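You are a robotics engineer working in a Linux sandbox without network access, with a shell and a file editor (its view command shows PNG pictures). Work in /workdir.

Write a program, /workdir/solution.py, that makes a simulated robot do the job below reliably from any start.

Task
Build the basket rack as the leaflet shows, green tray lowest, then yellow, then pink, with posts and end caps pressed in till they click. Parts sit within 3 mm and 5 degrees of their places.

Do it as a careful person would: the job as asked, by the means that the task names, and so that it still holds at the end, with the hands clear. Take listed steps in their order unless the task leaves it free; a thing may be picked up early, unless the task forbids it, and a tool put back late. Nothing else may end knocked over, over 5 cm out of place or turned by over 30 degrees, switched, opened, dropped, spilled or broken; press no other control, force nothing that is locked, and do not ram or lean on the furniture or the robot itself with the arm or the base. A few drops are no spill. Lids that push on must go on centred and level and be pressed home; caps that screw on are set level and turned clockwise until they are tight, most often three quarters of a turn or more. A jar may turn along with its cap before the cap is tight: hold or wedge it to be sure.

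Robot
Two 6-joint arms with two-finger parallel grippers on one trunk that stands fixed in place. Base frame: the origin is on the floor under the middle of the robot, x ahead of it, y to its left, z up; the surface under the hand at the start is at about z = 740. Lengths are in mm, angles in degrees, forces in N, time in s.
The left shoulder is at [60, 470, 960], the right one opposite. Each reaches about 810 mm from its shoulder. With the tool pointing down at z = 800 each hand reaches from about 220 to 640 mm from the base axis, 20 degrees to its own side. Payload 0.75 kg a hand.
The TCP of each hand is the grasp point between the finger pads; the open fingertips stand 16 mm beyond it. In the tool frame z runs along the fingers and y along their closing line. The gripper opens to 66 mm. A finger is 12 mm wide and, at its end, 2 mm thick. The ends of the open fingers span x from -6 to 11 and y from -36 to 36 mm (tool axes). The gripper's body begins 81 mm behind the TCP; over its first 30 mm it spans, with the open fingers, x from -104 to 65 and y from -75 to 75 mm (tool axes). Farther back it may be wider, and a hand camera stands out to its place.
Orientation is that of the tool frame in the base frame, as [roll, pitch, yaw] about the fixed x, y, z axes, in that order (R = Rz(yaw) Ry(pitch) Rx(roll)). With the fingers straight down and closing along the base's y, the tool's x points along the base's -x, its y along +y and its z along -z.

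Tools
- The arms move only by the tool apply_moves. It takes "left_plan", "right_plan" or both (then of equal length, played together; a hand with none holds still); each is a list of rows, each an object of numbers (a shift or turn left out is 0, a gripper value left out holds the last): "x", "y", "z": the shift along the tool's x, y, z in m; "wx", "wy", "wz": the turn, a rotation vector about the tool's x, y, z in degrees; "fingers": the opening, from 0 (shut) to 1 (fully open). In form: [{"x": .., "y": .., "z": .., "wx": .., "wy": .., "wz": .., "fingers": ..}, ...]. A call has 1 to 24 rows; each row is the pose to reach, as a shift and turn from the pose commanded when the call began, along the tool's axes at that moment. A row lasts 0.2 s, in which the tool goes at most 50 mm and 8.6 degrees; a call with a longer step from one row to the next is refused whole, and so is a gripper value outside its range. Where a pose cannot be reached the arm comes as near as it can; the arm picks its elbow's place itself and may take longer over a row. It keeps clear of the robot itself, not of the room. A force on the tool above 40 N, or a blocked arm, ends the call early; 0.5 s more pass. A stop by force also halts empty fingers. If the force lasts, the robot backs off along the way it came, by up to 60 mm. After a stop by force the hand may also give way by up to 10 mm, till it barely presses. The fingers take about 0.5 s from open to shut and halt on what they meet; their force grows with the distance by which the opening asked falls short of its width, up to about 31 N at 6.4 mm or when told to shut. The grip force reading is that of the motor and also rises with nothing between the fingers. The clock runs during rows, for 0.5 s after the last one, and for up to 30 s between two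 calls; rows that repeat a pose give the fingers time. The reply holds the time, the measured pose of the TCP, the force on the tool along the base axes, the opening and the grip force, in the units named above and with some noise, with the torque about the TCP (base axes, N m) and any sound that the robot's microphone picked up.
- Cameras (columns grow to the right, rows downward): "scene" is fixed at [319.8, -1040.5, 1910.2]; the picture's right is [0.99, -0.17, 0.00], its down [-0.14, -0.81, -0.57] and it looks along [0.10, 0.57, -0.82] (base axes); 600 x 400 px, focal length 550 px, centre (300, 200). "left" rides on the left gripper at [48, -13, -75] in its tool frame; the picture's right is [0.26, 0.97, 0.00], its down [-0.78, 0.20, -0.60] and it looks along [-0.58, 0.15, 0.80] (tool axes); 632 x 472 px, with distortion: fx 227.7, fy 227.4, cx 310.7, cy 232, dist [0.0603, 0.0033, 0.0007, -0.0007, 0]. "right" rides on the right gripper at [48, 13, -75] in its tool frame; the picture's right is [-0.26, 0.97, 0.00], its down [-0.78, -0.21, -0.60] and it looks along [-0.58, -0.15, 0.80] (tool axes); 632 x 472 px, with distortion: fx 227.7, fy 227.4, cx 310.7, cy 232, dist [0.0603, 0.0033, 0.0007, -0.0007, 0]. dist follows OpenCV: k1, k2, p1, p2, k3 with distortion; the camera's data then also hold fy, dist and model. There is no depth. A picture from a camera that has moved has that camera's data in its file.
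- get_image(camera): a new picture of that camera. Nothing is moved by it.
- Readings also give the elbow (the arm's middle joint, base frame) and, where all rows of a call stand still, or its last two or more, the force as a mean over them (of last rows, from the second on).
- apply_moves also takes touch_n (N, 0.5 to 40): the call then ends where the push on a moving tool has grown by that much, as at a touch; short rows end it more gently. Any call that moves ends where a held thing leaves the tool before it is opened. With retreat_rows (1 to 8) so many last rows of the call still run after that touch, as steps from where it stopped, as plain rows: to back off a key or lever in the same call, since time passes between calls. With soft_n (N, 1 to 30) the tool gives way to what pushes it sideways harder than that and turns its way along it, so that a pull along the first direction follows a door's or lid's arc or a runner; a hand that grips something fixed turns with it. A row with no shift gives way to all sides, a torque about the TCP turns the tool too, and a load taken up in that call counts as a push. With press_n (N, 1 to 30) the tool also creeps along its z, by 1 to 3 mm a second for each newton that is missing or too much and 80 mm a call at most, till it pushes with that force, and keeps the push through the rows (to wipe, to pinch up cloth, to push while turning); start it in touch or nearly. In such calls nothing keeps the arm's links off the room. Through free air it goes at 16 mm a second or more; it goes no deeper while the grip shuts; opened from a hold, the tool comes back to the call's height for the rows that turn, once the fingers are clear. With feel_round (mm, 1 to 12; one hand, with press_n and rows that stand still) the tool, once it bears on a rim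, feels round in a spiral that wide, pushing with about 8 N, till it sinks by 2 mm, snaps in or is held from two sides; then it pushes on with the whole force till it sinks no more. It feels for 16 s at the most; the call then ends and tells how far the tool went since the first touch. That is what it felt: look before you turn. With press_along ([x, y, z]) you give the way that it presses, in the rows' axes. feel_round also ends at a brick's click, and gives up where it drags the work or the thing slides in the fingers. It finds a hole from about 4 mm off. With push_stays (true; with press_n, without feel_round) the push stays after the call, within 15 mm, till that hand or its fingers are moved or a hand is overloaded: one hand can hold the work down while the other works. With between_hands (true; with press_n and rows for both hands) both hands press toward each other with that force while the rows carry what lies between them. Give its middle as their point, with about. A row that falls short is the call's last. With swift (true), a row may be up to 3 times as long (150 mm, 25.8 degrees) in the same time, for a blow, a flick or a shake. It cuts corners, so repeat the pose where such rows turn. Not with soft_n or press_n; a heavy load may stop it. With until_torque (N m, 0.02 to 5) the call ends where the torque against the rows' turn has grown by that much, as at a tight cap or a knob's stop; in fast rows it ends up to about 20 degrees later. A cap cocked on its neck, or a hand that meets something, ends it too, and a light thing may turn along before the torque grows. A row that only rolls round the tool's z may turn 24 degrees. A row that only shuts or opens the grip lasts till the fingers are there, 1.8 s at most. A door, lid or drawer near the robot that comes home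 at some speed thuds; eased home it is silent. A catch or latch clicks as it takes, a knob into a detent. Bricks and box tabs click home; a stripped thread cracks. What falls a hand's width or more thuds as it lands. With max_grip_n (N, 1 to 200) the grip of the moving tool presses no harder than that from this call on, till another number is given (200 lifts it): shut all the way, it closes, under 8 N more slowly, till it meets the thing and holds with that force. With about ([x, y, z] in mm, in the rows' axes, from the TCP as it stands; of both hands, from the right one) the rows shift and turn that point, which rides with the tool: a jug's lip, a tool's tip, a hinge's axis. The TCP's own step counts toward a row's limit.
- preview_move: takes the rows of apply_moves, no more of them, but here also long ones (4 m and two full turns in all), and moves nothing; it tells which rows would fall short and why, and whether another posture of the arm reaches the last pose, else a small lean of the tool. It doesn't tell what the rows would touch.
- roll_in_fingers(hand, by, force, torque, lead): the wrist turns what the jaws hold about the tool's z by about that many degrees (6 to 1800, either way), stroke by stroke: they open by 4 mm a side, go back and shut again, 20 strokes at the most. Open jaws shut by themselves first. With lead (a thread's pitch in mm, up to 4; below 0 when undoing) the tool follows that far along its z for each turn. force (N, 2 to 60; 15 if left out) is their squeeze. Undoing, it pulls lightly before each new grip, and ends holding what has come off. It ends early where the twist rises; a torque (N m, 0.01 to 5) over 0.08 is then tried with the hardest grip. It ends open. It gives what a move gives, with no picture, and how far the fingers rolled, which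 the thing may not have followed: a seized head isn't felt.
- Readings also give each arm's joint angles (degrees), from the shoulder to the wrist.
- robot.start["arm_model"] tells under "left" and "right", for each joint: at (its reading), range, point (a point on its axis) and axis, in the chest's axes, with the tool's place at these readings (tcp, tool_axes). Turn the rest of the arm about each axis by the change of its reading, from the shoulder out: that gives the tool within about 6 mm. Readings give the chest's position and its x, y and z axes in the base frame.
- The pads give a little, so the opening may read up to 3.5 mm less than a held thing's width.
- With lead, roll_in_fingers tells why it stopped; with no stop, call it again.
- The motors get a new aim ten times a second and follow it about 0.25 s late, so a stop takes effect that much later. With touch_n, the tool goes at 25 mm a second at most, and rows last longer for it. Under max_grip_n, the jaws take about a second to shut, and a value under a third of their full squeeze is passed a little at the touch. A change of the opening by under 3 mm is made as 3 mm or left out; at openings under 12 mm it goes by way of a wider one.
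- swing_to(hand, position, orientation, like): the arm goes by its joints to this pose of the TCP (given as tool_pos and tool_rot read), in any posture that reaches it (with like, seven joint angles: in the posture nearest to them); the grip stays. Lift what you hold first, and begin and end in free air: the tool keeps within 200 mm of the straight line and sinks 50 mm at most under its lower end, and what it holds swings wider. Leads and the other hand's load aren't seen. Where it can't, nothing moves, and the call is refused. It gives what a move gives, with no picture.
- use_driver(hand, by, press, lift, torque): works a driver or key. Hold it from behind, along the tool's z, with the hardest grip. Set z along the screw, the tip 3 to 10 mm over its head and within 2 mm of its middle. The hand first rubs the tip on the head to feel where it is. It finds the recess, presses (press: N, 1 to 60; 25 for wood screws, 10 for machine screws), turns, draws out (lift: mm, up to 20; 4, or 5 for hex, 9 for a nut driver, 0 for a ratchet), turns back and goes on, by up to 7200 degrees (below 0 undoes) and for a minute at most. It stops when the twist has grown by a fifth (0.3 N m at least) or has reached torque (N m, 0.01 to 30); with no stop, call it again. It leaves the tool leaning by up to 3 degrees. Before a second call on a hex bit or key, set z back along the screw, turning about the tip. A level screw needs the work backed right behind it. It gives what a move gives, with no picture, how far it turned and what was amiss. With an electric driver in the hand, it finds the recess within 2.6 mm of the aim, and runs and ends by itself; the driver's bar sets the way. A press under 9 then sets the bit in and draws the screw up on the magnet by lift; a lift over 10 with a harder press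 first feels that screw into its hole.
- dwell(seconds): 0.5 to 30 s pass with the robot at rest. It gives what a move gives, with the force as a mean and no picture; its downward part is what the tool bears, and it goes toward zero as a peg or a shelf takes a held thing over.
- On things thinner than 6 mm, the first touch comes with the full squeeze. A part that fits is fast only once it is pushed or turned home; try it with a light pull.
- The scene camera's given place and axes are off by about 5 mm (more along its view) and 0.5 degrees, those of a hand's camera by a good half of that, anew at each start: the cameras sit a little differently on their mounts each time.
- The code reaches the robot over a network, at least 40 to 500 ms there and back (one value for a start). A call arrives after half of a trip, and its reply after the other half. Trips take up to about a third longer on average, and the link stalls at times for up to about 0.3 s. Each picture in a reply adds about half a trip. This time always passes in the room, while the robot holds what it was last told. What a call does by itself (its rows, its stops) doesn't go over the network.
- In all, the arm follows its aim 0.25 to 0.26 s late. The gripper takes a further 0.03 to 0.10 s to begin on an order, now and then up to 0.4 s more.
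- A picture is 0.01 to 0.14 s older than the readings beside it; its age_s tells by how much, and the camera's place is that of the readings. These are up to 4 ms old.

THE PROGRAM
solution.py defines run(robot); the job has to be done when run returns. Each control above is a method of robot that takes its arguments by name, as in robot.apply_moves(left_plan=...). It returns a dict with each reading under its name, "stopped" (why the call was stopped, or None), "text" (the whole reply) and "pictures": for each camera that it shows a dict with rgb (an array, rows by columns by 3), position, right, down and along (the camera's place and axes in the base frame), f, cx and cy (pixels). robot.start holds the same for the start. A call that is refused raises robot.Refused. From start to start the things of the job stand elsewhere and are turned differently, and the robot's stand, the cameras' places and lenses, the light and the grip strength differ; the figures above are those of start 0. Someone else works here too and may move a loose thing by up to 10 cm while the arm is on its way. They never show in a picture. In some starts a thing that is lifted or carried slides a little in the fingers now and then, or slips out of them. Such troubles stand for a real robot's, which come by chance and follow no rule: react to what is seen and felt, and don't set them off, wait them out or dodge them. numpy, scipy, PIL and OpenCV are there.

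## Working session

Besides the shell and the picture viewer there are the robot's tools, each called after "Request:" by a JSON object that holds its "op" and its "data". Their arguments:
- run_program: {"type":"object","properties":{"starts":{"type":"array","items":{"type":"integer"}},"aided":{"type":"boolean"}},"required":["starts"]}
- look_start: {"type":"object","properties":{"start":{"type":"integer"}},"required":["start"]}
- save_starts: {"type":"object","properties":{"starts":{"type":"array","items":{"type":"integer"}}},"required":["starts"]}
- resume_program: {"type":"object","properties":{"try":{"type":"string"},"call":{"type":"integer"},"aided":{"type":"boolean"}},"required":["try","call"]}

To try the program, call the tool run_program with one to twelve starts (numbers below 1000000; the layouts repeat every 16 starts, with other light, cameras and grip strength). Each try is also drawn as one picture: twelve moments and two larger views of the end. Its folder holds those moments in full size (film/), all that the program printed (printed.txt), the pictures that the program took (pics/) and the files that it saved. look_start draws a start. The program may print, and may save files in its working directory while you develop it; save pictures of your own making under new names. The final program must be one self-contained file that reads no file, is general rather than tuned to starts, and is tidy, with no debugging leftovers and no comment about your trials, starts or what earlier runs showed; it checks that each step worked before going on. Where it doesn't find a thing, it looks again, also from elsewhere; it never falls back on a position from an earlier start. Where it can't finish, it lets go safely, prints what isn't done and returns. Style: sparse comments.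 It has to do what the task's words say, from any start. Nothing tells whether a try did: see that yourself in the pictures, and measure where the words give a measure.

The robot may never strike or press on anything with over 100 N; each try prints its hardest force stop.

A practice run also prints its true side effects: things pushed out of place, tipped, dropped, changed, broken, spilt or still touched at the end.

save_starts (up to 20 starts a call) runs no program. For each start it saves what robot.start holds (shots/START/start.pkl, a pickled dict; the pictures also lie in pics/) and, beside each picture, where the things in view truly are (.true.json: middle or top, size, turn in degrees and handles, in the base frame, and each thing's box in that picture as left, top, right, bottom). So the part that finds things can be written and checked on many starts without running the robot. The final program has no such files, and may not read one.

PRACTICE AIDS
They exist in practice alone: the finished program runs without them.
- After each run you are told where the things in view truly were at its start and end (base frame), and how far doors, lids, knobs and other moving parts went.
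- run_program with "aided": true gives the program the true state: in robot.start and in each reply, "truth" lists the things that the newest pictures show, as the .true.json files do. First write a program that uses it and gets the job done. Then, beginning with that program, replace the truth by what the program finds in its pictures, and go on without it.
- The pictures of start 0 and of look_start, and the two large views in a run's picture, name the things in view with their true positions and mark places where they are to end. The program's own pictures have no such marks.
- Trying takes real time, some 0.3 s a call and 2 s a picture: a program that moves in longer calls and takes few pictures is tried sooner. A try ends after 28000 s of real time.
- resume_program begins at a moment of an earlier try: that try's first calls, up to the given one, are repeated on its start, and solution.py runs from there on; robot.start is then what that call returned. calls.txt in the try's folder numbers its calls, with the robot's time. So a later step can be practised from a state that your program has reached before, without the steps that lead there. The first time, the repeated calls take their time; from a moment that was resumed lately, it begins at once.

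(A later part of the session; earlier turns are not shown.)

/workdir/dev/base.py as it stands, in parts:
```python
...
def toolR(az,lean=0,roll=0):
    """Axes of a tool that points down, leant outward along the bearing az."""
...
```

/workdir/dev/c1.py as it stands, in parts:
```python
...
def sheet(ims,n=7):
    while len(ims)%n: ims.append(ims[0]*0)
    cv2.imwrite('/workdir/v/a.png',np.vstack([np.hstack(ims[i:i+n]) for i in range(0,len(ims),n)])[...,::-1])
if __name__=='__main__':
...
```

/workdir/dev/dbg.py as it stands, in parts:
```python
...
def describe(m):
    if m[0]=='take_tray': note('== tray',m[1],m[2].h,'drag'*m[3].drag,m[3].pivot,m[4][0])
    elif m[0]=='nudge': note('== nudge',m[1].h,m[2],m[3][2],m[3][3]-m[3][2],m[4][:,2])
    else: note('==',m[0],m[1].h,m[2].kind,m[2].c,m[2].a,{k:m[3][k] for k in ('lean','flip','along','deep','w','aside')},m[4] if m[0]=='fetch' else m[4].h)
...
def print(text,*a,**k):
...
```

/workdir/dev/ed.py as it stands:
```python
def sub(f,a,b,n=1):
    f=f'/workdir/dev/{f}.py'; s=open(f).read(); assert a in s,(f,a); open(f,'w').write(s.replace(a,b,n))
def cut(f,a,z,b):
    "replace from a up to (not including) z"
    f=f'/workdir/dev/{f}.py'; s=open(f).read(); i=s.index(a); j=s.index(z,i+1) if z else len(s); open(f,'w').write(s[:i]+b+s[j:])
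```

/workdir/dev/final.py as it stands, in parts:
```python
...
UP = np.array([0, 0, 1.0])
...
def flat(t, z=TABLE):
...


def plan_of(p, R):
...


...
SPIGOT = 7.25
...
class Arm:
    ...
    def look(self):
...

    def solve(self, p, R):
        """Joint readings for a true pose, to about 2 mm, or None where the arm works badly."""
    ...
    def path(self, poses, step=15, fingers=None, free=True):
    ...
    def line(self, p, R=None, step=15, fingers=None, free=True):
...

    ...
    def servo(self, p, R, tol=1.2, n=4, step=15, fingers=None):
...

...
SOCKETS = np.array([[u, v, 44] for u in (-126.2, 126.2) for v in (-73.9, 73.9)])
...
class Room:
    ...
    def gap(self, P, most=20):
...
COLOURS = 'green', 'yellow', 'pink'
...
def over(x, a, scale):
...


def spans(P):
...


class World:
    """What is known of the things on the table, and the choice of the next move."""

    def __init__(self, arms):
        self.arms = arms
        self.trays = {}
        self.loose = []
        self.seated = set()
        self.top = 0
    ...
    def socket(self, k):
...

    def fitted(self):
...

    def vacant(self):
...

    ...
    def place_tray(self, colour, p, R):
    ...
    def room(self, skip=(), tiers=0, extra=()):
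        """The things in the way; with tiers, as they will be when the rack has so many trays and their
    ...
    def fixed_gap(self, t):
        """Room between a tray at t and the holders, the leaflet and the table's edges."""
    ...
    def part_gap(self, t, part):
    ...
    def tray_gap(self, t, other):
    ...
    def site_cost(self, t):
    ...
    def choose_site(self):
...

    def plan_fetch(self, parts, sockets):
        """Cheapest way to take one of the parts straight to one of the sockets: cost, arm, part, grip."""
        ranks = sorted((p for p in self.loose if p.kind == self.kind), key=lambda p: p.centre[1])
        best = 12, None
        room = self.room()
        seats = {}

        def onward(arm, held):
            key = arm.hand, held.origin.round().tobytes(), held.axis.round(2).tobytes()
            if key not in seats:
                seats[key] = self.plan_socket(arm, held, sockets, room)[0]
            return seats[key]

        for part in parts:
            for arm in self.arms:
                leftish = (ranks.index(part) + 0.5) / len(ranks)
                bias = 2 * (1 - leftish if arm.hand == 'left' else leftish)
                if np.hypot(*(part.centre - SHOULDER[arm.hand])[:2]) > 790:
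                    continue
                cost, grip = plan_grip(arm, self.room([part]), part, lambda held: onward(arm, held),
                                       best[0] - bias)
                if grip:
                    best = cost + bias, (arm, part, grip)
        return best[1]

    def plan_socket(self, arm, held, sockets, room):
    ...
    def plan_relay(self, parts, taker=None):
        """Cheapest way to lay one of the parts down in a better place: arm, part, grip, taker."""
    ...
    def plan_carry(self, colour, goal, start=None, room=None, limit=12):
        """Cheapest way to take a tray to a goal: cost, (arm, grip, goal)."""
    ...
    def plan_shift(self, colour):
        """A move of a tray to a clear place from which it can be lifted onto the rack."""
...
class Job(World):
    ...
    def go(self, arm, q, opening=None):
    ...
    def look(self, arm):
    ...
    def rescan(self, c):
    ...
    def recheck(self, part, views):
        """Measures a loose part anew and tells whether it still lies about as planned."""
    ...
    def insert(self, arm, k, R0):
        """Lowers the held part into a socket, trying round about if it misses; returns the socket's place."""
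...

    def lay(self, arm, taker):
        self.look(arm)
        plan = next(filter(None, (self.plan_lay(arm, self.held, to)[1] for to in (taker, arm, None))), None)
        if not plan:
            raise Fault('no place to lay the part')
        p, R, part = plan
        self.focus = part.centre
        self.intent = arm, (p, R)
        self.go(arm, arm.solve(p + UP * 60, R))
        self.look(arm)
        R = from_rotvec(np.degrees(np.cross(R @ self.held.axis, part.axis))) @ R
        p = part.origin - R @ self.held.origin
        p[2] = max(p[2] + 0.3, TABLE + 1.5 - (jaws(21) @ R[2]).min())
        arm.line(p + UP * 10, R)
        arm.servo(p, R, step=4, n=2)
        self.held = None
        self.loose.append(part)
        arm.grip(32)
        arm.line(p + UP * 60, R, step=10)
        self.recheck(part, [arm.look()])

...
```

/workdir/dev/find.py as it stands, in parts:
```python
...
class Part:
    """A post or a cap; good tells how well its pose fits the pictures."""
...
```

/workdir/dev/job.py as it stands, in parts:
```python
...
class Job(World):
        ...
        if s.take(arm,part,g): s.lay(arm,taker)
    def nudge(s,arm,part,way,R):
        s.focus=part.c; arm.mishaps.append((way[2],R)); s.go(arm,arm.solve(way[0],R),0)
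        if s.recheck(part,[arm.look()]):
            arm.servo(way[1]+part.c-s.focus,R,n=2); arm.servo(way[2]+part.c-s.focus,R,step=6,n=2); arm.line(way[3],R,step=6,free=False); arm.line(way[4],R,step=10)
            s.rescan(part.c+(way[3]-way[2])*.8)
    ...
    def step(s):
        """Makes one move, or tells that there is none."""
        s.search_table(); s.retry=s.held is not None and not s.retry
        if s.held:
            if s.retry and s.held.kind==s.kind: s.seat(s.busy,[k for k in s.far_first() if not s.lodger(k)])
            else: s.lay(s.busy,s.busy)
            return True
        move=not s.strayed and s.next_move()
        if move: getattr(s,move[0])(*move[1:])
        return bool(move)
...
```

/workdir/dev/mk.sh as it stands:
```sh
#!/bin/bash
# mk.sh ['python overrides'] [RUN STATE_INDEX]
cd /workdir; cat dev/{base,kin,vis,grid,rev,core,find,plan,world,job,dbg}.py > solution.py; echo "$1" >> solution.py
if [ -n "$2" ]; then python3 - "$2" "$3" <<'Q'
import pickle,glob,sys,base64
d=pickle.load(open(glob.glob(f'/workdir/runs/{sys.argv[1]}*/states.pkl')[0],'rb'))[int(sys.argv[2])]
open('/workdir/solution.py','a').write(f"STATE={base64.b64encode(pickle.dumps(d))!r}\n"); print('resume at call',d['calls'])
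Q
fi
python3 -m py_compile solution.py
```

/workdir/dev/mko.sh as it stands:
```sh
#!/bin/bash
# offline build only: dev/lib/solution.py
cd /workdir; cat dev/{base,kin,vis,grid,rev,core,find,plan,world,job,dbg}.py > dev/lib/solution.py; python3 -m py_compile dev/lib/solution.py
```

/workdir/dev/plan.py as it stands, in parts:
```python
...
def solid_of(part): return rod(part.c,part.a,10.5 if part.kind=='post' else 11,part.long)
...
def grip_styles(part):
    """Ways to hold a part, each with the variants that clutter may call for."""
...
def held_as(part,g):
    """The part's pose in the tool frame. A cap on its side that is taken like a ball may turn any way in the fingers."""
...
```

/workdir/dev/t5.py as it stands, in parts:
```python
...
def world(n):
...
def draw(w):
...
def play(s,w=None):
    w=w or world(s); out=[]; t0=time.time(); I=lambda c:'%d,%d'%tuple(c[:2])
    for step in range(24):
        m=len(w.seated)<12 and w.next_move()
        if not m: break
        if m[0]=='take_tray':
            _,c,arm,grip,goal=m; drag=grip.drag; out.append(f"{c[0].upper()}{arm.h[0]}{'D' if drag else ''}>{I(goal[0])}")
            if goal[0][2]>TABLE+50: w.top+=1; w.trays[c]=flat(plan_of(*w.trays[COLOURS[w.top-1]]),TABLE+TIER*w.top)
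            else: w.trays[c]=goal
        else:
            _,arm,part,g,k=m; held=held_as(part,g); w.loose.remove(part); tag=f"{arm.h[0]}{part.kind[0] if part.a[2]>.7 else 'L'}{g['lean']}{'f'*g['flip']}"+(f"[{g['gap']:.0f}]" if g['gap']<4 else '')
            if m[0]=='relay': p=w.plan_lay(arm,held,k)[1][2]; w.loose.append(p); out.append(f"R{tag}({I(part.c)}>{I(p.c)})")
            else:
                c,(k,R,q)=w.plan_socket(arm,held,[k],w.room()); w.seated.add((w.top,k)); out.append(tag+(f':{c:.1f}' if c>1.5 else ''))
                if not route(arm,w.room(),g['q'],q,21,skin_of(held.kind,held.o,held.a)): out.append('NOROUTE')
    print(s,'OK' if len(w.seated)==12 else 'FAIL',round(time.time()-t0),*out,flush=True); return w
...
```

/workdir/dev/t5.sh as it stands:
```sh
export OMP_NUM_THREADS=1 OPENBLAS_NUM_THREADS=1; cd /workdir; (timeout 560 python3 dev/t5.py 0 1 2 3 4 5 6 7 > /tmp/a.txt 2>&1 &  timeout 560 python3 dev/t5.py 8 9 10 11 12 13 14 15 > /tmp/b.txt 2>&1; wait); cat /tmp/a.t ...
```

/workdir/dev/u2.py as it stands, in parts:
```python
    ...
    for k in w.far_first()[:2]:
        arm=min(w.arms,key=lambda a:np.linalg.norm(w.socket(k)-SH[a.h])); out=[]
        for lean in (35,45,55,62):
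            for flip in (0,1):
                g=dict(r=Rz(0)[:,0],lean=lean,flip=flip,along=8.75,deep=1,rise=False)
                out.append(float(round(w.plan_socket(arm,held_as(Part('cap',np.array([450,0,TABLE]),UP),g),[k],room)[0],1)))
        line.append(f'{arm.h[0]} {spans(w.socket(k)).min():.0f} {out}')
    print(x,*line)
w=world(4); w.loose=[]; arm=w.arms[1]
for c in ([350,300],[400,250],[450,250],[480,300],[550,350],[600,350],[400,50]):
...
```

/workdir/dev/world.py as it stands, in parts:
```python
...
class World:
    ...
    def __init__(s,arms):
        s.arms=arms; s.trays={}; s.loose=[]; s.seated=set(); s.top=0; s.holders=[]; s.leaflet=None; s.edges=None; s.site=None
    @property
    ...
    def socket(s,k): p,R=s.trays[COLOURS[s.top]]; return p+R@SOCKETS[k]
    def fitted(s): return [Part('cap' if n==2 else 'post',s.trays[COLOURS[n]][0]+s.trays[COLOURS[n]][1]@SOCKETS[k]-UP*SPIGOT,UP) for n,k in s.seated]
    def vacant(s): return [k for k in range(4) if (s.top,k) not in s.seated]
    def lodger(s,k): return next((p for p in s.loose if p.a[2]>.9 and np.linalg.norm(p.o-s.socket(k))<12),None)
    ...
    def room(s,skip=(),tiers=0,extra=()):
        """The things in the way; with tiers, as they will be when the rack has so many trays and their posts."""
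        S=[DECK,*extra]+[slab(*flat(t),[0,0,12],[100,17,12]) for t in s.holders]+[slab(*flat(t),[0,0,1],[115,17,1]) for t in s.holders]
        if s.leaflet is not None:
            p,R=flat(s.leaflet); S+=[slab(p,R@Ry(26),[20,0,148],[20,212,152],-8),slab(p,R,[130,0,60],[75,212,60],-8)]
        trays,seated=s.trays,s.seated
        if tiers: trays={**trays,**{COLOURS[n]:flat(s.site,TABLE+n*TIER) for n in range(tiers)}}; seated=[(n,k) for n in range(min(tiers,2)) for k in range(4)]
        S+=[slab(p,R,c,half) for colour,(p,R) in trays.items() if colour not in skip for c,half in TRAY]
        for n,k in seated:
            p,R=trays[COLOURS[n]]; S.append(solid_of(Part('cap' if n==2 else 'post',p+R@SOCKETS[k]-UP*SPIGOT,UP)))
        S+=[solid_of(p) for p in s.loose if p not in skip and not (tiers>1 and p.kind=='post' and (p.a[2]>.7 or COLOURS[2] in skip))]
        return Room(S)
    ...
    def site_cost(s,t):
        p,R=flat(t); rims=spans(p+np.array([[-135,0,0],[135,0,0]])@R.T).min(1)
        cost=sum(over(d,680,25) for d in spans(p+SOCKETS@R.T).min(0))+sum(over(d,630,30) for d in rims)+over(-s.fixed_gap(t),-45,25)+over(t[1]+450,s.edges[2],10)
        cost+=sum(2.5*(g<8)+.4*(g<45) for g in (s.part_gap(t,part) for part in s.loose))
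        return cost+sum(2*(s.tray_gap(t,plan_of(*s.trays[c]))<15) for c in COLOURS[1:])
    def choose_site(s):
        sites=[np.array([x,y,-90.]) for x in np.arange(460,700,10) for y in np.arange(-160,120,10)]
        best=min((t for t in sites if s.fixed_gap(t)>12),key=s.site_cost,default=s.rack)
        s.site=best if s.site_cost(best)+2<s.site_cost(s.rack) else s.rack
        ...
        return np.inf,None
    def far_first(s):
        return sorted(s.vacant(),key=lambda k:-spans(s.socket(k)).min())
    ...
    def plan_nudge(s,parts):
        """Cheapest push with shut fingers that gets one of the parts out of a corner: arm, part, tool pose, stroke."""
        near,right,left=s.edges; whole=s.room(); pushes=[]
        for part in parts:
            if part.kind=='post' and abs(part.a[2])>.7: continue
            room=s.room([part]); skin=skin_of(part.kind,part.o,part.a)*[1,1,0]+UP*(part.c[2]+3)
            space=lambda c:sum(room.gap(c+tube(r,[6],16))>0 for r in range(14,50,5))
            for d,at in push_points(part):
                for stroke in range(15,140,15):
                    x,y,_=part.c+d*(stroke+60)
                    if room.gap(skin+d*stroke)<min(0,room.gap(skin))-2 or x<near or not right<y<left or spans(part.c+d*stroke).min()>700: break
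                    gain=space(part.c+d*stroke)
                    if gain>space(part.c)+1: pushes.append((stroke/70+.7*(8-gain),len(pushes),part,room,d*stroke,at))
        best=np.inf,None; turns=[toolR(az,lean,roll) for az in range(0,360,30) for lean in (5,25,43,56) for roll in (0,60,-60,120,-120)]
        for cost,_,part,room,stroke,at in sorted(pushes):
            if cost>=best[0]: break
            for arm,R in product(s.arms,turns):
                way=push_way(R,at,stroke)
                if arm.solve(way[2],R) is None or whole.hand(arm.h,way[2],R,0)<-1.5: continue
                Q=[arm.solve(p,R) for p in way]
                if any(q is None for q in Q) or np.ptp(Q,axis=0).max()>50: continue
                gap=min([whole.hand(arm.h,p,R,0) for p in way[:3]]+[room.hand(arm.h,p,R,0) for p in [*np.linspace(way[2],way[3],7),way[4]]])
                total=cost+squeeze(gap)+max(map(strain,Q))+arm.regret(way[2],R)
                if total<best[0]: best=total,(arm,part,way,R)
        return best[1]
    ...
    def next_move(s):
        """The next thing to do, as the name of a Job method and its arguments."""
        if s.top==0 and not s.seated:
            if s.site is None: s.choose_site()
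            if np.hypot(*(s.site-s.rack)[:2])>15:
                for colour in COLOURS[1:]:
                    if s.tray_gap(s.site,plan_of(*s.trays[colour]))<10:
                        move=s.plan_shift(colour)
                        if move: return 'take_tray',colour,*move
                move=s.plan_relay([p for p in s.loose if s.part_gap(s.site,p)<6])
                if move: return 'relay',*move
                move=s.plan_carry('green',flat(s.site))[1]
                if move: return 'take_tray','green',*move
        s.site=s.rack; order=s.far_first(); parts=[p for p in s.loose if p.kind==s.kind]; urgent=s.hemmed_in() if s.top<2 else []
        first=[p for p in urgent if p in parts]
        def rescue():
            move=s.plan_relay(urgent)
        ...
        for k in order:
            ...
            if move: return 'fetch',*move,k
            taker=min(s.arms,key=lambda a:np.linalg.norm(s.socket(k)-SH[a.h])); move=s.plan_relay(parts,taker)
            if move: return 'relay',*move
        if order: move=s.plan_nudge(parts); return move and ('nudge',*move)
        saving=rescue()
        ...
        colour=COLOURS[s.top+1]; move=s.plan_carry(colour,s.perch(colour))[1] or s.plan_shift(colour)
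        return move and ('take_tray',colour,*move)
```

```bash
cd /workdir; cp -r dev dev_ctx8_backup 2>/dev/null; mv dev_ctx8_backup /tmp/; python3 - <<'E'
import sys; sys.path.insert(0,'dev')
from ed import *
sub('world',"s.edges=None; s.site=None","s.edges=None; s.site=None; s.drags=0")
sub('world',"""        for n,k in seated:
            p,R=trays[COLOURS[n]]; S.append(solid_of(Part('cap' if n==2 else 'post',p+R@SOCKETS[k]-UP*SPIGOT,UP)))
""","""        S+=[solid_of(fitting(trays,n,k)) for n,k in seated if COLOURS[n] not in skip]
""")
sub('world',"""    def fitted(s): return [Part('cap' if n==2 else 'post',s.trays[COLOURS[n]][0]+s.trays[COLOURS[n]][1]@SOCKETS[k]-UP*SPIGOT,UP) for n,k in s.seated]
""","""    def fitted(s): return [fitting(s.trays,n,k) for n,k in s.seated]
""")
sub('world',"class World:","""def fitting(trays,n,k):
    p,R=trays[COLOURS[n]]; return Part('cap' if n==2 else 'post',p+R@SOCKETS[k]-UP*SPIGOT,UP)
class World:""")
sub('world',"sum(over(d,680,25) for d in spans","sum(over(d,680,25)+over(d,708,5) for d in spans")
cut('world',"        best=min((t for t in sites","    def plan_fetch","""        s.site=min((t for t in sites if s.fixed_gap(t)>12),key=s.site_cost,default=s.rack)
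    def misplaced(s):
        \"\"\"Whether the green tray is still bare and worth moving to the site.\"\"\"
        return not s.seated and s.drags<6 and s.site_cost(s.rack)>s.site_cost(s.site)+3
""")
sub('world',"    def far_first(s):","""    def in_reach(s,arm,k):
        \"\"\"Whether the arm gets to a socket with a grip that it can take on the table.\"\"\"
        part=Part(s.kind,s.socket(k),UP); grips=[g for _,g,_ in grip_styles(part) if g['r'][0]==1 and g['lean']<60 and not g['flip']]
        return any(s.plan_socket(arm,held_as(part,g),[k],s.room())[1] for g in grips)
    def far_first(s):""")
sub('world',"near,right,left=s.edges; whole=s.room(); pushes=[]","near,right,left=s.edges; pushes=[]")
sub('world',"""        best=np.inf,None; turns=[toolR(az,lean,roll)""","""        return s.plan_push(pushes)
    def plan_shove(s,k):
        \"\"\"Cheapest push on the rack's foot, along its length, that brings a socket nearer to a shoulder.\"\"\"
        p,R=flat(s.rack); built=COLOURS[:s.top+1]; others=[plan_of(*s.trays[c]) for c in COLOURS[s.top+1:]]; room=s.room(built); pushes=[]
        for d in (R[:,0],-R[:,0]):
            for stroke in range(30,150,15):
                t=plan_of(p+d*stroke,R); span=spans(s.socket(k)+d*stroke).min()
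                if min([s.fixed_gap(t)]+[s.tray_gap(t,o) for o in others]+[s.part_gap(t,part) for part in s.loose])<2: break
                if span<spans(s.socket(k)).min()-10: pushes.append((stroke/70+over(span,700,12),len(pushes),built[-1],room,d*stroke,p-d*140+UP*42))
        return s.plan_push(pushes)
    def plan_push(s,pushes):
        \"\"\"The best of some pushes, each a cost, a number, a thing, the room without it, a stroke and a place to push on: arm, thing, way, tool axes.\"\"\"
        best=np.inf,None; whole=s.room(); turns=[toolR(az,lean,roll)""")
sub('world',"for cost,_,part,room,stroke,at in sorted(pushes):","for cost,_,thing,room,stroke,at in sorted(pushes):")
sub('world',"best=total,(arm,part,way,R)","best=total,(arm,thing,way,R)")
sub('world','''that gets one of the parts out of a corner: arm, part, tool pose, stroke."""''','''that gets one of the parts out of a corner."""''')
cut('world',"        if s.top==0 and not s.seated:","        s.site=s.rack; order","""        if s.site is None: s.choose_site()
        if s.misplaced():
            for colour in COLOURS[1:]:
                if s.tray_gap(s.site,plan_of(*s.trays[colour]))<10:
                    move=s.plan_shift(colour)
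                    if move: return 'take_tray',colour,*move
            move=s.plan_relay([p for p in s.loose if s.part_gap(s.site,p)<6])
            if move: return 'relay',*move
            move=s.plan_carry('green',flat(s.site))[1]; s.drags+=1
            if move: return 'take_tray','green',*move
""")
sub('world',"        first=[p for p in urgent if p in parts]\n","        first=[p for p in urgent if p in parts]; remote=[]\n")
sub('world',"""SH[a.h])); move=s.plan_relay(parts,taker)
            if move: return 'relay',*move
""","""SH[a.h]))
            if s.in_reach(taker,k): move=s.plan_relay(parts,taker)
            else: remote.append(k)
            if move: return 'relay',*move
        for k in remote:
            move=s.plan_shove(k)
            if move: return 'shove',*move
""")
cut('job',"    def nudge(s,arm,part,way,R):","    def lay(s","""    def push(s,arm,way,R,shift=0):
        arm.servo(way[1]+shift,R,n=2); arm.servo(way[2]+shift,R,step=6,n=2); arm.line(way[3],R,step=6,free=False); arm.line(way[4],R,step=10)
    def nudge(s,arm,part,way,R):
        s.focus=part.c; arm.mishaps.append((way[2],R)); s.go(arm,arm.solve(way[0],R),0)
        if s.recheck(part,[arm.look()]): s.push(arm,way,R,part.c-s.focus); s.rescan(part.c+(way[3]-way[2])*.8)
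    def shove(s,arm,colour,way,R):
        p,axes=s.trays[colour]; s.focus=p; s.intent=arm,(way[2],R); s.go(arm,arm.solve(way[0],R),0); s.push(arm,way,R)
        s.focus=p+(way[3]-way[2])*.9; s.place_tray(colour,s.focus,axes); s.rescan(s.focus)
""")
sub('job',"if s.retry and s.held.kind==s.kind:","if s.retry and s.held.kind==s.kind and not s.misplaced():")
sub('dbg',"elif m[0]=='nudge':","elif m[0] in ('nudge','shove'):")
sub('t5',"        else:\n            _,arm,part,g,k=m","        elif m[0]=='shove':\n            _,arm,c,way,R=m; p,A=w.trays[c]; w.place_tray(c,p+(way[3]-way[2])*.9,A); out.append(f'SHOVE{arm.h[0]}>{I(w.rack)}')\n        else:\n            _,arm,part,g,k=m")
E
dev/mko.sh; bash dev/t5.sh
```

```text
0 OK 7 YlD>590,272 RrL68[4](460,-98>427,-678) GrD>570,-30 lp45 rL60 lp45 rL60 Yl>570,-30 lL68 rp45 rp55 rL60 Pr>570,-30 lc55 rc45 lc45 rc45
1 OK 7 YlD>609,222 GrD>510,-100 lp45 lp45 rp45 rp45 Yl>510,-100 rp62 rL68 rL68 rL112f Pr>510,-100 lc55 lc45 rc45 rc45
2 OK 14 YlD>587,290 Rrc25(510,-23>440,-678) GrD>580,-10 lp45 rL60[2] lp45 rp45 Yl>580,-10 lp45 rL50 rp55:2.7 rL112f PrD>594,-518 Pr>580,-10 lc55 rc45 rc55:3.7 rc45
3 OK 6 YlD>616,294 GrD>600,0 rL60 lp55 rp45 lp45 Yl>600,0 rp55 lL50[-1] rL68 rL68:2.4 Pr>600,0 rc55 lc55 rc45 lc45
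4 OK 15 YlD>616,284 GrD>600,-10 lp45 rL68 lp45 rp45 Yl>600,-10 RrL90(360,-249>348,-18) lL60 rL60 rL68:2.0 rL112f:1.6 PrD>589,-518 Pr>600,-10 lc55 rc55 lc45 rc45
5 OK 3 YlD>598,293 GrD>570,-10 lp45 rp45 lp45 rp45 Yl>570,-10 lp45 rp45 rL60:1.6 rL68[4] Pr>570,-10 lc55 rc45 lc45 rc45
6 OK 6 YlD>569,289 GrD>560,-20 lp45 rL68 lp45 rL50 Yl>560,-20 lL60 rp45 rp55:1.6 rL60 Pr>560,-20 lc45 rc45 lc45 rc45
7 OK 8 YlD>570,285 RrL60[2](438,-134>378,-678) GrD>560,-10 lp45 rL60 lp45 rp45 Yl>560,-10 lp45 rp45 rL60[2] rL60[1] Pr>560,-10 lc45 rc45 lc45 rc45
8 OK 7 YlD>565,292 GrD>580,-10 lp45 rp45 lp45 rp45 Yl>580,-10 lL60 rL68 rL68 rL60 Pr>580,-10 lc55 rc55 lc45 rc45
9 OK 6 YlD>583,279 GrD>570,-20 lp45 rL90[-1]:3.0 lp45 rp45 Yl>570,-20 lL60 rp45 rL68 rL60 PrD>583,-458 Pr>570,-20 lc55 rc45 lc45 rc45
10 OK 6 YlD>566,280 GrD>560,-20 lL68[2]:2.1 rp45 lp45 rp45 Yl>560,-20 lp45 rp45 rL68 rL60[2] Pr>560,-20 lc45 rc45 lc45 rc45
11 OK 8 YlD>602,293 GrD>590,-10 lp45 rL60 lL60[2]:2.0 rp45 Yl>590,-10 lL50[3] rp45 rp55:3.7 lL90f:2.5 Pr>590,-10 lc55 rc45:2.6 lc45 rc45
12 OK 10 YlD>556,240 GrD>530,-70 lL60[-1] rL60[4] lL60 rp45 Yl>530,-70 lL68 rL50 rp45 rL68[2] Pr>530,-70 lc55 rc45 lc45 rc45
13 OK 19 YlD>622,305 Gr>600,0 rL60 lp45 RrL112[2](425,-296>428,-630) rL60 lp45 Yl>600,0 rp55 lL60[2] rp45 rL90f:2.1 PrD>672,-428 Pr>600,0 rc55 lc55 rc45 lc45
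14 OK 11 YlD>587,289 GrD>590,-10 lp45 rp45 lp45 rL60 Yl>590,-10 lL90f:1.6 rL68 rL68 rL50[4] PrD>620,-493 Pr>590,-10 lc55 rc55 lc45 rc45
15 FAIL 5 YlD>596,285 GrD>580,-20 lL68[3] rL60 lp45 rp45 Yl>580,-20 lL68 rp45 rL90f:2.0
```

```bash
cd /workdir; cat > dev/u3.py <<'E'
import sys; sys.path.insert(0,'/workdir/dev')
from t5 import *
print(len([p for p in world(15).loose if p.kind=='post']))
for n,t,drags in ((4,(610,-22,-97),0),(4,(610,-22,-97),6),(8,(640,-30,-90),6),(6,(570,-150,-90),6),(13,(640,60,-84),6)):
    w=world(n); w.choose_site(); w.drags=drags
    w.trays['yellow']=flat([600,300+45*(n==13),90]); w.trays['green']=flat(t); play(n,w)
E
python3 dev/u3.py
```

```text
7
4 OK 14 GrD>600,-10 lp45 rL68 lp45 rp45 Yl>600,-10 RrL90(360,-249>348,-18) lL60 rL60 rL68:2.0 rL112f:1.6 PrD>589,-518 Pr>600,-10 lc55 rc55 lc45 rc45
4 OK 15 lp55:4.8 rL68 lp45 rp45 Yl>610,-22 RrL90(360,-249>348,-18) lL60:2.7 rL50 rL90f:2.6 rL112f:1.5 PrD>589,-518 Pr>610,-22 rc45:2.7 lc45 rc45 SHOVEr>623,90 lc55
8 FAIL 6 lL60:4.8 rL68 lp45 rp45 Yl>640,-30 lp62:5.2 rp55:1.5 rL60:3.7 rL60 Pr>640,-30 rc55:2.3 lc45 rc45
6 OK 5 rL60:1.8 rL68[1]:1.8 rL50 rp45 Yl>570,-150 rp55:3.2 lL60 rp45 rp45 Pr>570,-150 rc55:3.3 lc45 rc45 Rlc45(448,145>350,2) rc45Traceback (most recent call last):
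  File "/workdir/dev/u3.py", line 6, in <module>
    w.trays['yellow']=flat([600,300+45*(n==13),90]); w.trays['green']=flat(t); play(n,w)
                                                                               ~~~~^^^^^
  File "/workdir/dev/t5.py", line 29, in play
    _,arm,part,g,k=m; held=held_as(part,g); w.loose.remove(part); tag=f"{arm.h[0]}{part.kind[0] if part.a[2]>.7 else 'L'}{g['lean']}{'f'*g['flip']}"+(f"[{g['gap']:.0f}]" if g['gap']<4 else '')
                           ~~~~~~~^^^^^^^^
  File "/workdir/dev/lib/solution.py", line 626, in held_as
    p,R=grip_pose(part,dict(g,aside=0)); vague=not g['rise'] and abs(part.a[2])<=.7; a=UP if vague else part.a
                       ~~~~^^^^^^^^^^^
ValueError: dictionary update sequence element #0 has length 3; 2 is required
```

```bash
cd /workdir; python3 - <<'E'
import sys; sys.path.insert(0,'dev')
from ed import *
sub('t5',"        elif m[0]=='shove':","        elif m[0]=='nudge':\n            _,arm,part,way,R=m; part.o=part.o+(way[3]-way[2])*.9; out.append(f'NUDGE{arm.h[0]}>{I(part.c)}')\n        elif m[0]=='shove':")
E
cat > dev/u3.py <<'E'
import sys; sys.path.insert(0,'/workdir/dev')
from t5 import *
ims=[]
for n,t,drags in ((8,(640,-30,-90),6),(13,(640,60,-84),6)):
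    w=world(n); w.choose_site(); w.drags=drags
    w.trays['yellow']=flat([600,300+45*(n==13),90]); w.trays['green']=flat(t); play(n,w); ims.append(draw(w)[200:,:])
    print(w.fixed_gap(w.rack),w.leaflet,[p.c for p in w.loose],[spans(w.socket(k)) for k in w.vacant()])
cv2.imwrite('/workdir/v/a.png',cv2.resize(np.vstack(ims),None,fx=.6,fy=.6)[...,::-1])
E
python3 dev/u3.py
```

```text
8 FAIL 6 lL60:4.8 rL68 lp45 rp45 Yl>640,-30 lp62:5.2 rp55:1.5 rL60:3.7 rL60 Pr>640,-30 rc55:2.3 lc45 rc45
-6.222916301892639 [752. -12.  -8.] [array([428.9, 181.7, 751.6])] [array([753.2, 865. ])]
13 FAIL 13 lp45 rL60 lp45 NUDGEr>481,-113 NUDGEr>395,-363 NUDGEl>484,168
-0.8280871256098834 [748. -32.   2.] [array([ 462.3, -235.2,  787.3]), array([ 462.6, -180.3,  784.6]), array([ 395.6, -363.6,  750.7]), array([484.8, 168.7, 750.6]), array([ 481.7, -113.7,  751.3]), array([390.9, 241.9, 750.8]), array([ 539.9, -408.1,  750.9]), array([ 479.4, -466.2,  751.2]), array([452.8, 206.8, 750.8])] [array([850.3, 783.8])]
```

```bash
cd /workdir; python3 - <<'E'
import sys; sys.path.insert(0,'dev')
from ed import *
cut('world',"        for d in (R[:,0],-R[:,0]):","        return s.plan_push(pushes)\n    def plan_push","""        gap=lambda t:min([s.fixed_gap(t)+8]+[s.tray_gap(t,o) for o in others]+[s.part_gap(t,part) for part in s.loose])
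        for d in (R[:,0],-R[:,0]):
            for stroke in range(30,150,15):
                span=spans(s.socket(k)+d*stroke).min()
                if gap(plan_of(p+d*stroke,R))<min(2,gap(s.rack)): break
                if span<spans(s.socket(k)).min()-10: pushes.append((stroke/70+over(span,700,12),len(pushes),built[-1],room,d*stroke,p-d*140+UP*42))
""")
E
dev/mko.sh; sed -i 's/(13,(640,60,-84),6))/(13,(630,60,-84),6),(4,(625,-20,-95),6),(5,(615,-60,-90),6),(10,(615,70,-90),6))/' dev/u3.py; sed -i '/^    print(w.fixed/d' dev/u3.py; python3 dev/u3.py
```

```text
8 OK 6 lL60:4.8 rL68 lp45 rp45 Yl>640,-30 lp62:5.2 rp55:1.5 rL60:3.7 rL60 Pr>640,-30 rc55:2.3 lc45 rc45 SHOVEr>640,83 lc55
13 FAIL 21 lp45 rL60 lp45 NUDGEr>481,-113 NUDGEr>395,-363 NUDGEl>484,168
4 OK 8 lp55f:8.4 rp45 lp45 rL50 Yl>625,-20 lL90:3.3 rL60 rL68:4.3 rL60 PrD>589,-518 Pr>625,-20 rc55 lc45 rc45 SHOVEr>634,92 lc55:1.6
5 OK 6 rp45 lp45 rp45 SHOVEr>615,12 lp45:1.7 Yl>615,12 rL60 lp55 rp45 rL68:5.4 Pr>615,12 rc55:2.2 lc55 rc45 lc45
10 FAIL 8 rL68:3.0 lp45 rp45 lp45 Yl>615,70 rp62:4.0 lL68f[3] rp45 RrL90(440,-171>344,4) lL60
```

```bash
cd /workdir; python3 - <<'E'
import sys; sys.path.insert(0,'dev')
from ed import *
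cut('world',"    def plan_shove(s,k):","        return s.plan_push(pushes)\n    def plan_push","""    def plan_shove(s,point,within):
        \"\"\"Cheapest push on the rack's foot, along its length, that brings a point of it within a distance of a shoulder.\"\"\"
        p,R=flat(s.rack); built=COLOURS[:s.top+1]; others=[plan_of(*s.trays[c]) for c in COLOURS[s.top+1:]]; room=s.room(built); pushes=[]
        gap=lambda t:min([s.fixed_gap(t)+8]+[s.tray_gap(t,o) for o in others]+[s.part_gap(t,part) for part in s.loose])
        excess=lambda shift:over(spans(point+shift).min(),within,12)
        for d in (R[:,0],-R[:,0]):
            for stroke in range(30,150,15):
                if gap(plan_of(p+d*stroke,R))<min(2,gap(s.rack)): break
                if excess(d*stroke)<excess(0)-2: pushes.append((stroke/70+excess(d*stroke),len(pushes),built[-1],room,d*stroke,p-d*140+UP*42))
""")
sub('world',"plan_shove(s,point,within)","plan_shove(s,point,span)")
sub('world',"over(spans(point+shift).min(),within,12)","over(spans(point+shift).min(),span,12)")
sub('world',"move=s.plan_shove(k)","move=s.plan_shove(s.socket(k),700)")
sub('world',"        return move and ('take_tray',colour,*move)","""        if move: return 'take_tray',colour,*move
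        p,R=flat(s.rack); move=s.plan_shove(p+R[:,0]*135*np.sign(R[:,0]@(s.trays[colour][0]-p)),620)
        return move and ('shove',*move)""")
E
dev/mko.sh; sed -i 's/(13,(630,60,-84),6),//' dev/u3.py; python3 dev/u3.py; sed -n '/def next_move/,$p' dev/world.py
```

```text
8 OK 7 lL60:4.8 rL68 lp45 rp45 Yl>640,-30 lp62:5.2 rp55:1.5 rL60:3.7 rL60 Pr>640,-30 rc55:2.3 lc45 rc45 SHOVEr>640,83 lc55
4 OK 9 lp55f:8.4 rp45 lp45 rL50 Yl>625,-20 lL90:3.3 rL60 rL68:4.3 rL60 PrD>589,-518 Pr>625,-20 rc55 lc45 rc45 SHOVEr>634,92 lc55:1.6
5 OK 6 rp45 lp45 rp45 SHOVEr>615,12 lp45:1.7 Yl>615,12 rL60 lp55 rp45 rL68:5.4 Pr>615,12 rc55:2.2 lc55 rc45 lc45
10 OK 11 rL68:3.0 lp45 rp45 lp45 Yl>615,70 rp62:4.0 lL68f[3] rp45 RrL90(440,-171>344,4) lL60 SHOVEl>615,-43 Pr>615,-43 rc55 lc45 rc45 SHOVEr>615,29 lc55
    def next_move(s):
        """The next thing to do, as the name of a Job method and its arguments."""
        if s.site is None: s.choose_site()
        if s.misplaced():
            for colour in COLOURS[1:]:
                if s.tray_gap(s.site,plan_of(*s.trays[colour]))<10:
                    move=s.plan_shift(colour)
                    if move: return 'take_tray',colour,*move
            move=s.plan_relay([p for p in s.loose if s.part_gap(s.site,p)<6])
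            if move: return 'relay',*move
            move=s.plan_carry('green',flat(s.site))[1]; s.drags+=1
            if move: return 'take_tray','green',*move
        s.site=s.rack; order=s.far_first(); parts=[p for p in s.loose if p.kind==s.kind]; urgent=s.hemmed_in() if s.top<2 else []
        first=[p for p in urgent if p in parts]; remote=[]
        def rescue():
            move=s.plan_relay(urgent)
            if move: return 'relay',*move
            move=s.plan_nudge([p for p in urgent if s.part_gap(s.site,p)<12])
            return move and ('nudge',*move)
        for k in order:
            move=s.lodger(k) and s.plan_fetch([s.lodger(k)],[k])
            if move: return 'fetch',*move,k
        for k in order:
            move=s.plan_fetch(first,[k])
            if not move and len(order)-order.index(k)<=2:
                saving=rescue()
                if saving: return saving
            move=move or s.plan_fetch(parts,[k])
            if move: return 'fetch',*move,k
            taker=min(s.arms,key=lambda a:np.linalg.norm(s.socket(k)-SH[a.h]))
            if s.in_reach(taker,k): move=s.plan_relay(parts,taker)
            else: remote.append(k)
            if move: return 'relay',*move
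        for k in remote:
            move=s.plan_shove(s.socket(k),700)
            if move: return 'shove',*move
        if order: move=s.plan_nudge(parts); return move and ('nudge',*move)
        saving=rescue()
        if saving: return saving
        colour=COLOURS[s.top+1]; move=s.plan_carry(colour,s.perch(colour))[1] or s.plan_shift(colour)
        if move: return 'take_tray',colour,*move
        p,R=flat(s.rack); move=s.plan_shove(p+R[:,0]*135*np.sign(R[:,0]@(s.trays[colour][0]-p)),620)
        return move and ('shove',*move)
```

```bash
cd /workdir; python3 - <<'E'
import sys; sys.path.insert(0,'dev')
from ed import *
sub('world',"return any(s.plan_socket(arm,held_as(part,g),[k],s.room())[1] for g in grips)","return any(s.plan_socket(arm,held_as(part,g),[k],s.room())[0]<9 for g in grips)")
E
dev/mko.sh; python3 - <<'E'
import sys; sys.path.insert(0,'/workdir/dev')
from t5 import *
for n in (4,5,8,10): w=world(n); print(n,w.rack,plan_of(*w.trays['pink']))
E
```

```text
4 [ 611.6 -159.8   95.5] [ 634.3 -548.4   95.9]
5 [ 596.6 -175.8   90.2] [ 588.3 -489.6   91.5]
8 [ 596.1 -140.6   93.8] [ 591.4 -494.6   91.9]
10 [ 567.3 -166.5   88.1] [ 618.4 -505.6   98.9]
```

```bash
cd /workdir; dev/mk.sh '
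FORCED={(596.6,-175.8):(612,-60,-90),(596.1,-140.6):(632,-30,-90),(567.3,-166.5):(612,70,-90)}
@wrap(World,"choose_site")
def _(old,s):
    old(s)
    for k,t in FORCED.items():
        if np.hypot(*(s.rack[:2]-k))<11: s.site=np.array(t,float); World.misplaced=lambda s:not s.seated and np.hypot(*(s.site-s.rack)[:2])>15
'; cat dev/sum.sh
```

```text
#!/bin/bash
# sum.sh RUN : short digest of notes
for d in /workdir/runs/$1*; do echo "# $(basename $d)"; grep -E "==|FAULT|END|TEXT|stands|touch|poor" $d/notes.txt | grep -v "heard: snap" | sed -E "s/\{'lean': ([0-9]+), 'flip': ([0-9]), 'along': ([0-9.]+).*\}/L\1 f\2 a\3/; s/\.[0-9]+//g" | cut -c1-${2:-90}; done
```

Request:
{"op": "run_program", "data": {"starts": [36,21,24,26], "aided": true}}

```text
start 36: the program ran to its end; ended at 951 s after 590 calls; force stops 0; side effects: none; picture: runs/036_start36/film.png
truly, at the start (base frame, mm): basket tray middle [610.0, -161.0, 762.0], turned -85.0 degrees; basket tray middle [617.0, 178.0, 762.0], turned -82.0 degrees; basket tray middle [631.0, -549.0, 762.0], turned 95.0 degrees; rack post middle [483.0, 65.0, 751.0], turned 89.0 degrees; rack post middle [412.0, 17.0, 786.0], turned -90.0 degrees; rack post middle [412.0, -38.0, 786.0], turned -90.0 degrees; rack post middle [468.0, -182.0, 751.0], turned -93.0 degrees; rack post middle [415.0, -139.0, 750.0], turned -106.0 degrees; rack post middle [359.0, -249.0, 751.0], turned 65.0 degrees; rack post middle [412.0, -338.0, 786.0], turned -90.0 degrees; rack post middle [445.0, -463.0, 751.0], turned 27.0 degrees; end cap middle [370.0, 142.0, 750.0], turned -80.0 degrees; end cap middle [438.0, 147.0, 750.0], turned -99.0 degrees; end cap middle [451.0, -575.0, 750.0], turned -51.0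 degrees; end cap middle [374.0, -619.0, 750.0], turned -81.0 degrees
truly, at the end (base frame, mm): basket tray middle [588.0, -23.0, 762.0], turned -96.0 degrees; basket tray middle [588.0, -23.0, 872.0], turned -96.0 degrees; basket tray middle [587.0, -23.0, 982.0], turned 84.0 degrees; rack post middle [647.0, -156.0, 820.0], turned -144.0 degrees; rack post middle [675.0, 95.0, 820.0], turned -167.0 degrees; rack post middle [528.0, 110.0, 930.0], turned -48.0 degrees; rack post middle [675.0, 94.0, 930.0], turned 131.0 degrees; rack post middle [501.0, -140.0, 820.0], turned 45.0 degrees; rack post middle [647.0, -157.0, 930.0], turned -110.0 degrees; end cap middle [528.0, 110.0, 1008.0], turned -111.0 degrees; end cap middle [675.0, 94.0, 1008.0], turned -26.0 degrees; end cap middle [500.0, -141.0, 1008.0], turned 39.0 degrees; end cap middle [647.0, -157.0, 1008.0], turned 54.0 degrees
60/24 FAULT the yellow tray is not where it was
590/151 END The rack is built: all posts and end caps have clicked.
590/151 END faults 1 cpu 55

start 21: the program ran to its end; ended at 883 s after 482 calls; force stops 0; side effects: none; picture: runs/036_start21/film.png
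truly, at the start (base frame, mm): basket tray middle [594.0, -180.0, 762.0], turned -90.0 degrees; basket tray middle [598.0, 138.0, 762.0], turned -92.0 degrees; basket tray middle [583.0, -493.0, 762.0], turned -89.0 degrees; rack post middle [412.0, 72.0, 786.0], turned -90.0 degrees; rack post middle [412.0, 17.0, 786.0], turned -90.0 degrees; rack post middle [412.0, -38.0, 786.0], turned -90.0 degrees; rack post middle [410.0, -172.0, 750.0], turned 54.0 degrees; rack post middle [412.0, -228.0, 786.0], turned -90.0 degrees; rack post middle [412.0, -283.0, 786.0], turned -90.0 degrees; rack post middle [412.0, -338.0, 786.0], turned -90.0 degrees; rack post middle [436.0, -444.0, 751.0], turned -117.0 degrees; end cap middle [333.0, 197.0, 750.0], turned -82.0 degrees; end cap middle [348.0, -31.0, 750.0], turned 169.0 degrees; end cap middle [373.0, -488.0, 750.0], turned -173.0 degrees; end cap middle [449.0, -603.0, 750.0], turned 84.0 degrees
truly, at the end (base frame, mm): basket tray middle [598.0, -66.0, 762.0], turned -86.0 degrees; basket tray middle [598.0, -65.0, 872.0], turned -86.0 degrees; basket tray middle [598.0, -64.0, 982.0], turned -86.0 degrees; rack post middle [663.0, 65.0, 820.0], turned -14.0 degrees; rack post middle [516.0, 55.0, 820.0], turned -90.0 degrees; rack post middle [664.0, 66.0, 930.0], turned -110.0 degrees; rack post middle [516.0, 56.0, 930.0], turned 11.0 degrees; rack post middle [680.0, -186.0, 930.0], turned -30.0 degrees; rack post middle [532.0, -196.0, 820.0], turned -110.0 degrees; rack post middle [679.0, -187.0, 820.0], turned 180.0 degrees; rack post middle [532.0, -196.0, 930.0], turned -91.0 degrees; end cap middle [664.0, 66.0, 1008.0], turned 23.0 degrees; end cap middle [516.0, 57.0, 1008.0], turned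 98.0 degrees; end cap middle [533.0, -195.0, 1008.0], turned 98.0 degrees; end cap middle [680.0, -186.0, 1008.0], turned -130.0 degrees
482/123 END The rack is built: all posts and end caps have clicked.
482/123 END faults 0 cpu 34

start 24: the program ran to its end; ended at 950 s after 572 calls; force stops 0; side effects: none; picture: runs/036_start24/film.png
truly, at the start (base frame, mm): basket tray middle [591.0, -147.0, 762.0], turned -87.0 degrees; basket tray middle [562.0, 181.0, 762.0], turned -97.0 degrees; basket tray middle [584.0, -500.0, 762.0], turned -88.0 degrees; rack post middle [356.0, 114.0, 751.0], turned -70.0 degrees; rack post middle [412.0, 17.0, 786.0], turned -90.0 degrees; rack post middle [412.0, -38.0, 786.0], turned -90.0 degrees; rack post middle [417.0, -182.0, 751.0], turned 81.0 degrees; rack post middle [466.0, -253.0, 751.0], turned -92.0 degrees; rack post middle [412.0, -283.0, 786.0], turned -90.0 degrees; rack post middle [412.0, -338.0, 786.0], turned -90.0 degrees; rack post middle [380.0, -450.0, 750.0], turned -123.0 degrees; end cap middle [331.0, 203.0, 750.0], turned -105.0 degrees; end cap middle [426.0, 176.0, 750.0], turned 114.0 degrees; end cap middle [416.0, -491.0, 750.0], turned -107.0 degrees; end cap middle [458.0, -588.0, 750.0], turned 52.0 degrees
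truly, at the end (base frame, mm): basket tray middle [629.0, 51.0, 762.0], turned -89.0 degrees; basket tray middle [629.0, 50.0, 872.0], turned -89.0 degrees; basket tray middle [630.0, 50.0, 982.0], turned -89.0 degrees; rack post middle [554.0, 176.0, 820.0], turned -89.0 degrees; rack post middle [701.0, 177.0, 930.0], turned -5.0 degrees; rack post middle [554.0, 175.0, 930.0], turned -59.0 degrees; rack post middle [557.0, -77.0, 930.0], turned -169.0 degrees; rack post middle [705.0, -75.0, 930.0], turned -3.0 degrees; rack post middle [557.0, -77.0, 820.0], turned -108.0 degrees; rack post middle [705.0, -74.0, 820.0], turned -33.0 degrees; end cap middle [554.0, 175.0, 1008.0], turned -45.0 degrees; end cap middle [702.0, 177.0, 1008.0], turned -155.0 degrees; end cap middle [558.0, -77.0, 1008.0], turned -1.0 degrees; end cap middle [706.0, -75.0, 1008.0], turned -171.0 degrees
231/64 FAULT the part is not where it was
331/85 FAULT the way is out of reach
572/140 END The rack is built: all posts and end caps have clicked.
572/140 END faults 2 cpu 47

start 26: the program ran to its end; ended at 704 s after 328 calls; force stops 0; side effects: none; picture: runs/036_start26/film.png
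truly, at the start (base frame, mm): basket tray middle [571.0, -171.0, 762.0], turned -92.0 degrees; basket tray middle [572.0, 155.0, 762.0], turned -90.0 degrees; basket tray middle [619.0, -510.0, 762.0], turned -81.0 degrees; rack post middle [411.0, 127.0, 751.0], turned 84.0 degrees; rack post middle [412.0, 17.0, 786.0], turned -90.0 degrees; rack post middle [412.0, -38.0, 786.0], turned -90.0 degrees; rack post middle [444.0, -175.0, 751.0], turned 98.0 degrees; rack post middle [412.0, -228.0, 786.0], turned -90.0 degrees; rack post middle [412.0, -283.0, 786.0], turned -90.0 degrees; rack post middle [412.0, -338.0, 786.0], turned -90.0 degrees; rack post middle [437.0, -423.0, 754.0], turned -69.0 degrees; end cap middle [432.0, 192.0, 750.0], turned -110.0 degrees; end cap middle [429.0, 147.0, 750.0], turned 82.0 degrees; end cap middle [345.0, -397.0, 750.0], turned 161.0 degrees; end cap middle [458.0, -469.0, 750.0], turned -15.0 degrees
truly, at the end (base frame, mm): basket tray middle [571.0, -169.0, 762.0], turned -93.0 degrees; basket tray middle [572.0, 155.0, 762.0], turned -90.0 degrees; basket tray middle [619.0, -510.0, 762.0], turned -81.0 degrees; rack post middle [411.0, 127.0, 751.0], turned 84.0 degrees; rack post middle [504.0, -39.0, 820.0], turned -168.0 degrees; rack post middle [412.0, -38.0, 786.0], turned -90.0 degrees; rack post middle [652.0, -47.0, 820.0], turned -104.0 degrees; rack post middle [412.0, -228.0, 786.0], turned -90.0 degrees; rack post middle [491.0, -292.0, 820.0], turned -108.0 degrees; rack post middle [639.0, -299.0, 820.0], turned -115.0 degrees; rack post middle [437.0, -423.0, 754.0], turned -69.0 degrees; end cap middle [432.0, 192.0, 750.0], turned -110.0 degrees; end cap middle [429.0, 147.0, 750.0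], turned 82.0 degrees; end cap middle [345.0, -397.0, 750.0], turned 161.0 degrees; end cap middle [458.0, -469.0, 750.0], turned -15.0 degrees
328/103 END Not done: the yellow tray is not on the rack; the yellow tray lacks 4 of its posts; the pink tray is not on 
328/103 END faults 0 cpu 71
```

```bash
cd /workdir; for r in 36 24 26; do echo "--- $r"; grep -E '==|FAULT|put|  ?tray (green) \[|END' runs/036_start$r/notes.txt | sed "s/{.*}//" | cut -c1-120 | awk -v r=$r 'r==24 && NR>8 || r==36 && NR<12 || r==26 && NR<14'; done; grep -B8 -A6 'way is out of reach' runs/036_start24/notes.txt | cut -c1-140
```

```text
--- 36
41/19 == tray yellow left drag [132.7 -0. 44.2] [616.7 283.6 740.]
56/22 put [615.9 278.2 740.3] [0.1 -0.1 89.6]
56/22 == tray yellow left drag [132.7 -0. 44.2] [585.9 293.2 740.]
60/24 FAULT the yellow tray is not where it was
68/27 == tray green right drag [-40. 82.5 26.] [600. -10. 740.]
83/30 put [602.8 -11.7 739.9] [0. -0. 88.8]
83/30 == fetch left post [411.8 16.7 786.9] [0. -0. 1.]  2
109/35 == fetch right post [482.6 64.7 751.5] [-0. -1. 0.]  0
138/40 == fetch left post [410.8 -38.6 787.2] [0. 0. 1.]  3
164/45 == fetch right post [414.1 -339.1 786.7] [-0. 0. 1.]  1
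213/53 == tray yellow left [134.7 -0. 44.2] [601.9 -14.4 882.3]
--- 24
183/45 == tray yellow left [134.7 -0. 44.2] [635.2 -31.7 882.3]
226/62 put [635.6 -37.7 850.5] [-0.3 -0.1 90.4]
226/62 == fetch left post [417.2 -32.3 785.9] [-0. -0. 1.]  2
231/64 FAULT the part is not where it was
241/67 == fetch left post [417. -32.3 786.5] [-0. -0. 1.]  2
267/72 == fetch right post [419. -277.2 786.] [-0. -0. 1.]  0
294/77 == fetch right post [472.2 -246.8 751.5] [0. 1. 0.]  3
331/85 FAULT the way is out of reach
357/91 == fetch right post [423.5 -176.7 750.7] [-1. 0.1 0.]  3
386/96 == tray pink right [-134.7 0. 44.2] [635.9 -36.9 992.6]
435/115 put [634.8 -36.4 960.6] [-0.2 -0. 90.8]
435/115 == fetch right cap [466.2 -583.1 749.6] [-0. 0. 1.]  0
473/121 == fetch left cap [333.8 208. 750.9] [0. -0. 1.]  3
499/126 == fetch right cap [423.6 -487.1 750.6] [-0. 0. 1.]  1
526/131 == nudge right pink [631.3 -204. 788.3] [-0.5 111. 0.] [0.4 0.7 -0.6]
541/134 == fetch left cap [429.3 182.3 751.2] [0. -0. 1.]  2
572/140 END The rack is built: all posts and end caps have clicked.
572/140 END faults 2 cpu 47
--- 26
41/19 == fetch right post [440.4 -171.7 751.4] [0.1 -1. 0.]  2
74/24 == fetch left post [406.9 20.7 784.] [0. -0. 1.]  3
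130/33 == fetch right post [409.2 -335.1 787.2] [-0. 0. 1.]  0
159/38 == fetch right post [408.9 -279.5 787.1] [-0. -0. 1.]  1
197/47 tray green [568. -165.5 739.5] [0. -0. 87.4]
203/50 tray green [581.5 -166.2 740.] [0.1 -0. 87.4]
216/56 tray green [567.9 -165.5 739.7] [0. -0. 87.4]
223/59 tray green [567.9 -165.8 740.] [-0. 0. 87.3]
229/62 tray green [567.6 -165.8 739.7] [-0. 0. 87.3]
237/65 tray green [567.8 -165.4 740.] [-0. -0. 87.3]
243/68 tray green [568.1 -165.8 739.4] [-0. -0. 87.4]
256/74 tray green [568. -165.1 739.9] [0. -0. 87.4]
328/103 END Not done: the yellow tray is not on the rack; the yellow tray lacks 4 of its posts; the pink tray is not on 
323/84 grid y 29 13 0 0.6
323/84 ring [0. 0. 0.] 0.0 0
326/84 at [-0.5 -2.4 4.9]
327/84 in [-1. -1.2 0.4] [7.3 9.2 -0.1]
328/84 rub [-2. -2.1 0.7] [4.4 5.9 1.7]
331/85 held [-0. 0. 0.] 0.4 0.94 0.91
331/85 grid y 23 15 3 2.2
331/85 ring [-0.3 1.6 0.1] 0.55 52
331/85 FAULT the way is out of reach
334/86 held [-0. -0.1 -0.2] 0.9 0.97 0.98
336/87 held [0.1 0. -0.1] 0.5 0.88 0.94
338/88 held [0.1 0.1 -0.1] 0.3 0.93 0.92
338/88 rescan [634.8 -37.1 894.6] 3
338/88 tray yellow [634.4 -37.3 850.2] [-0.1 -0.1 90.6]
338/88 tray pink [593.1 -494.9 740.9] [-0.1 0. 92.]
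```

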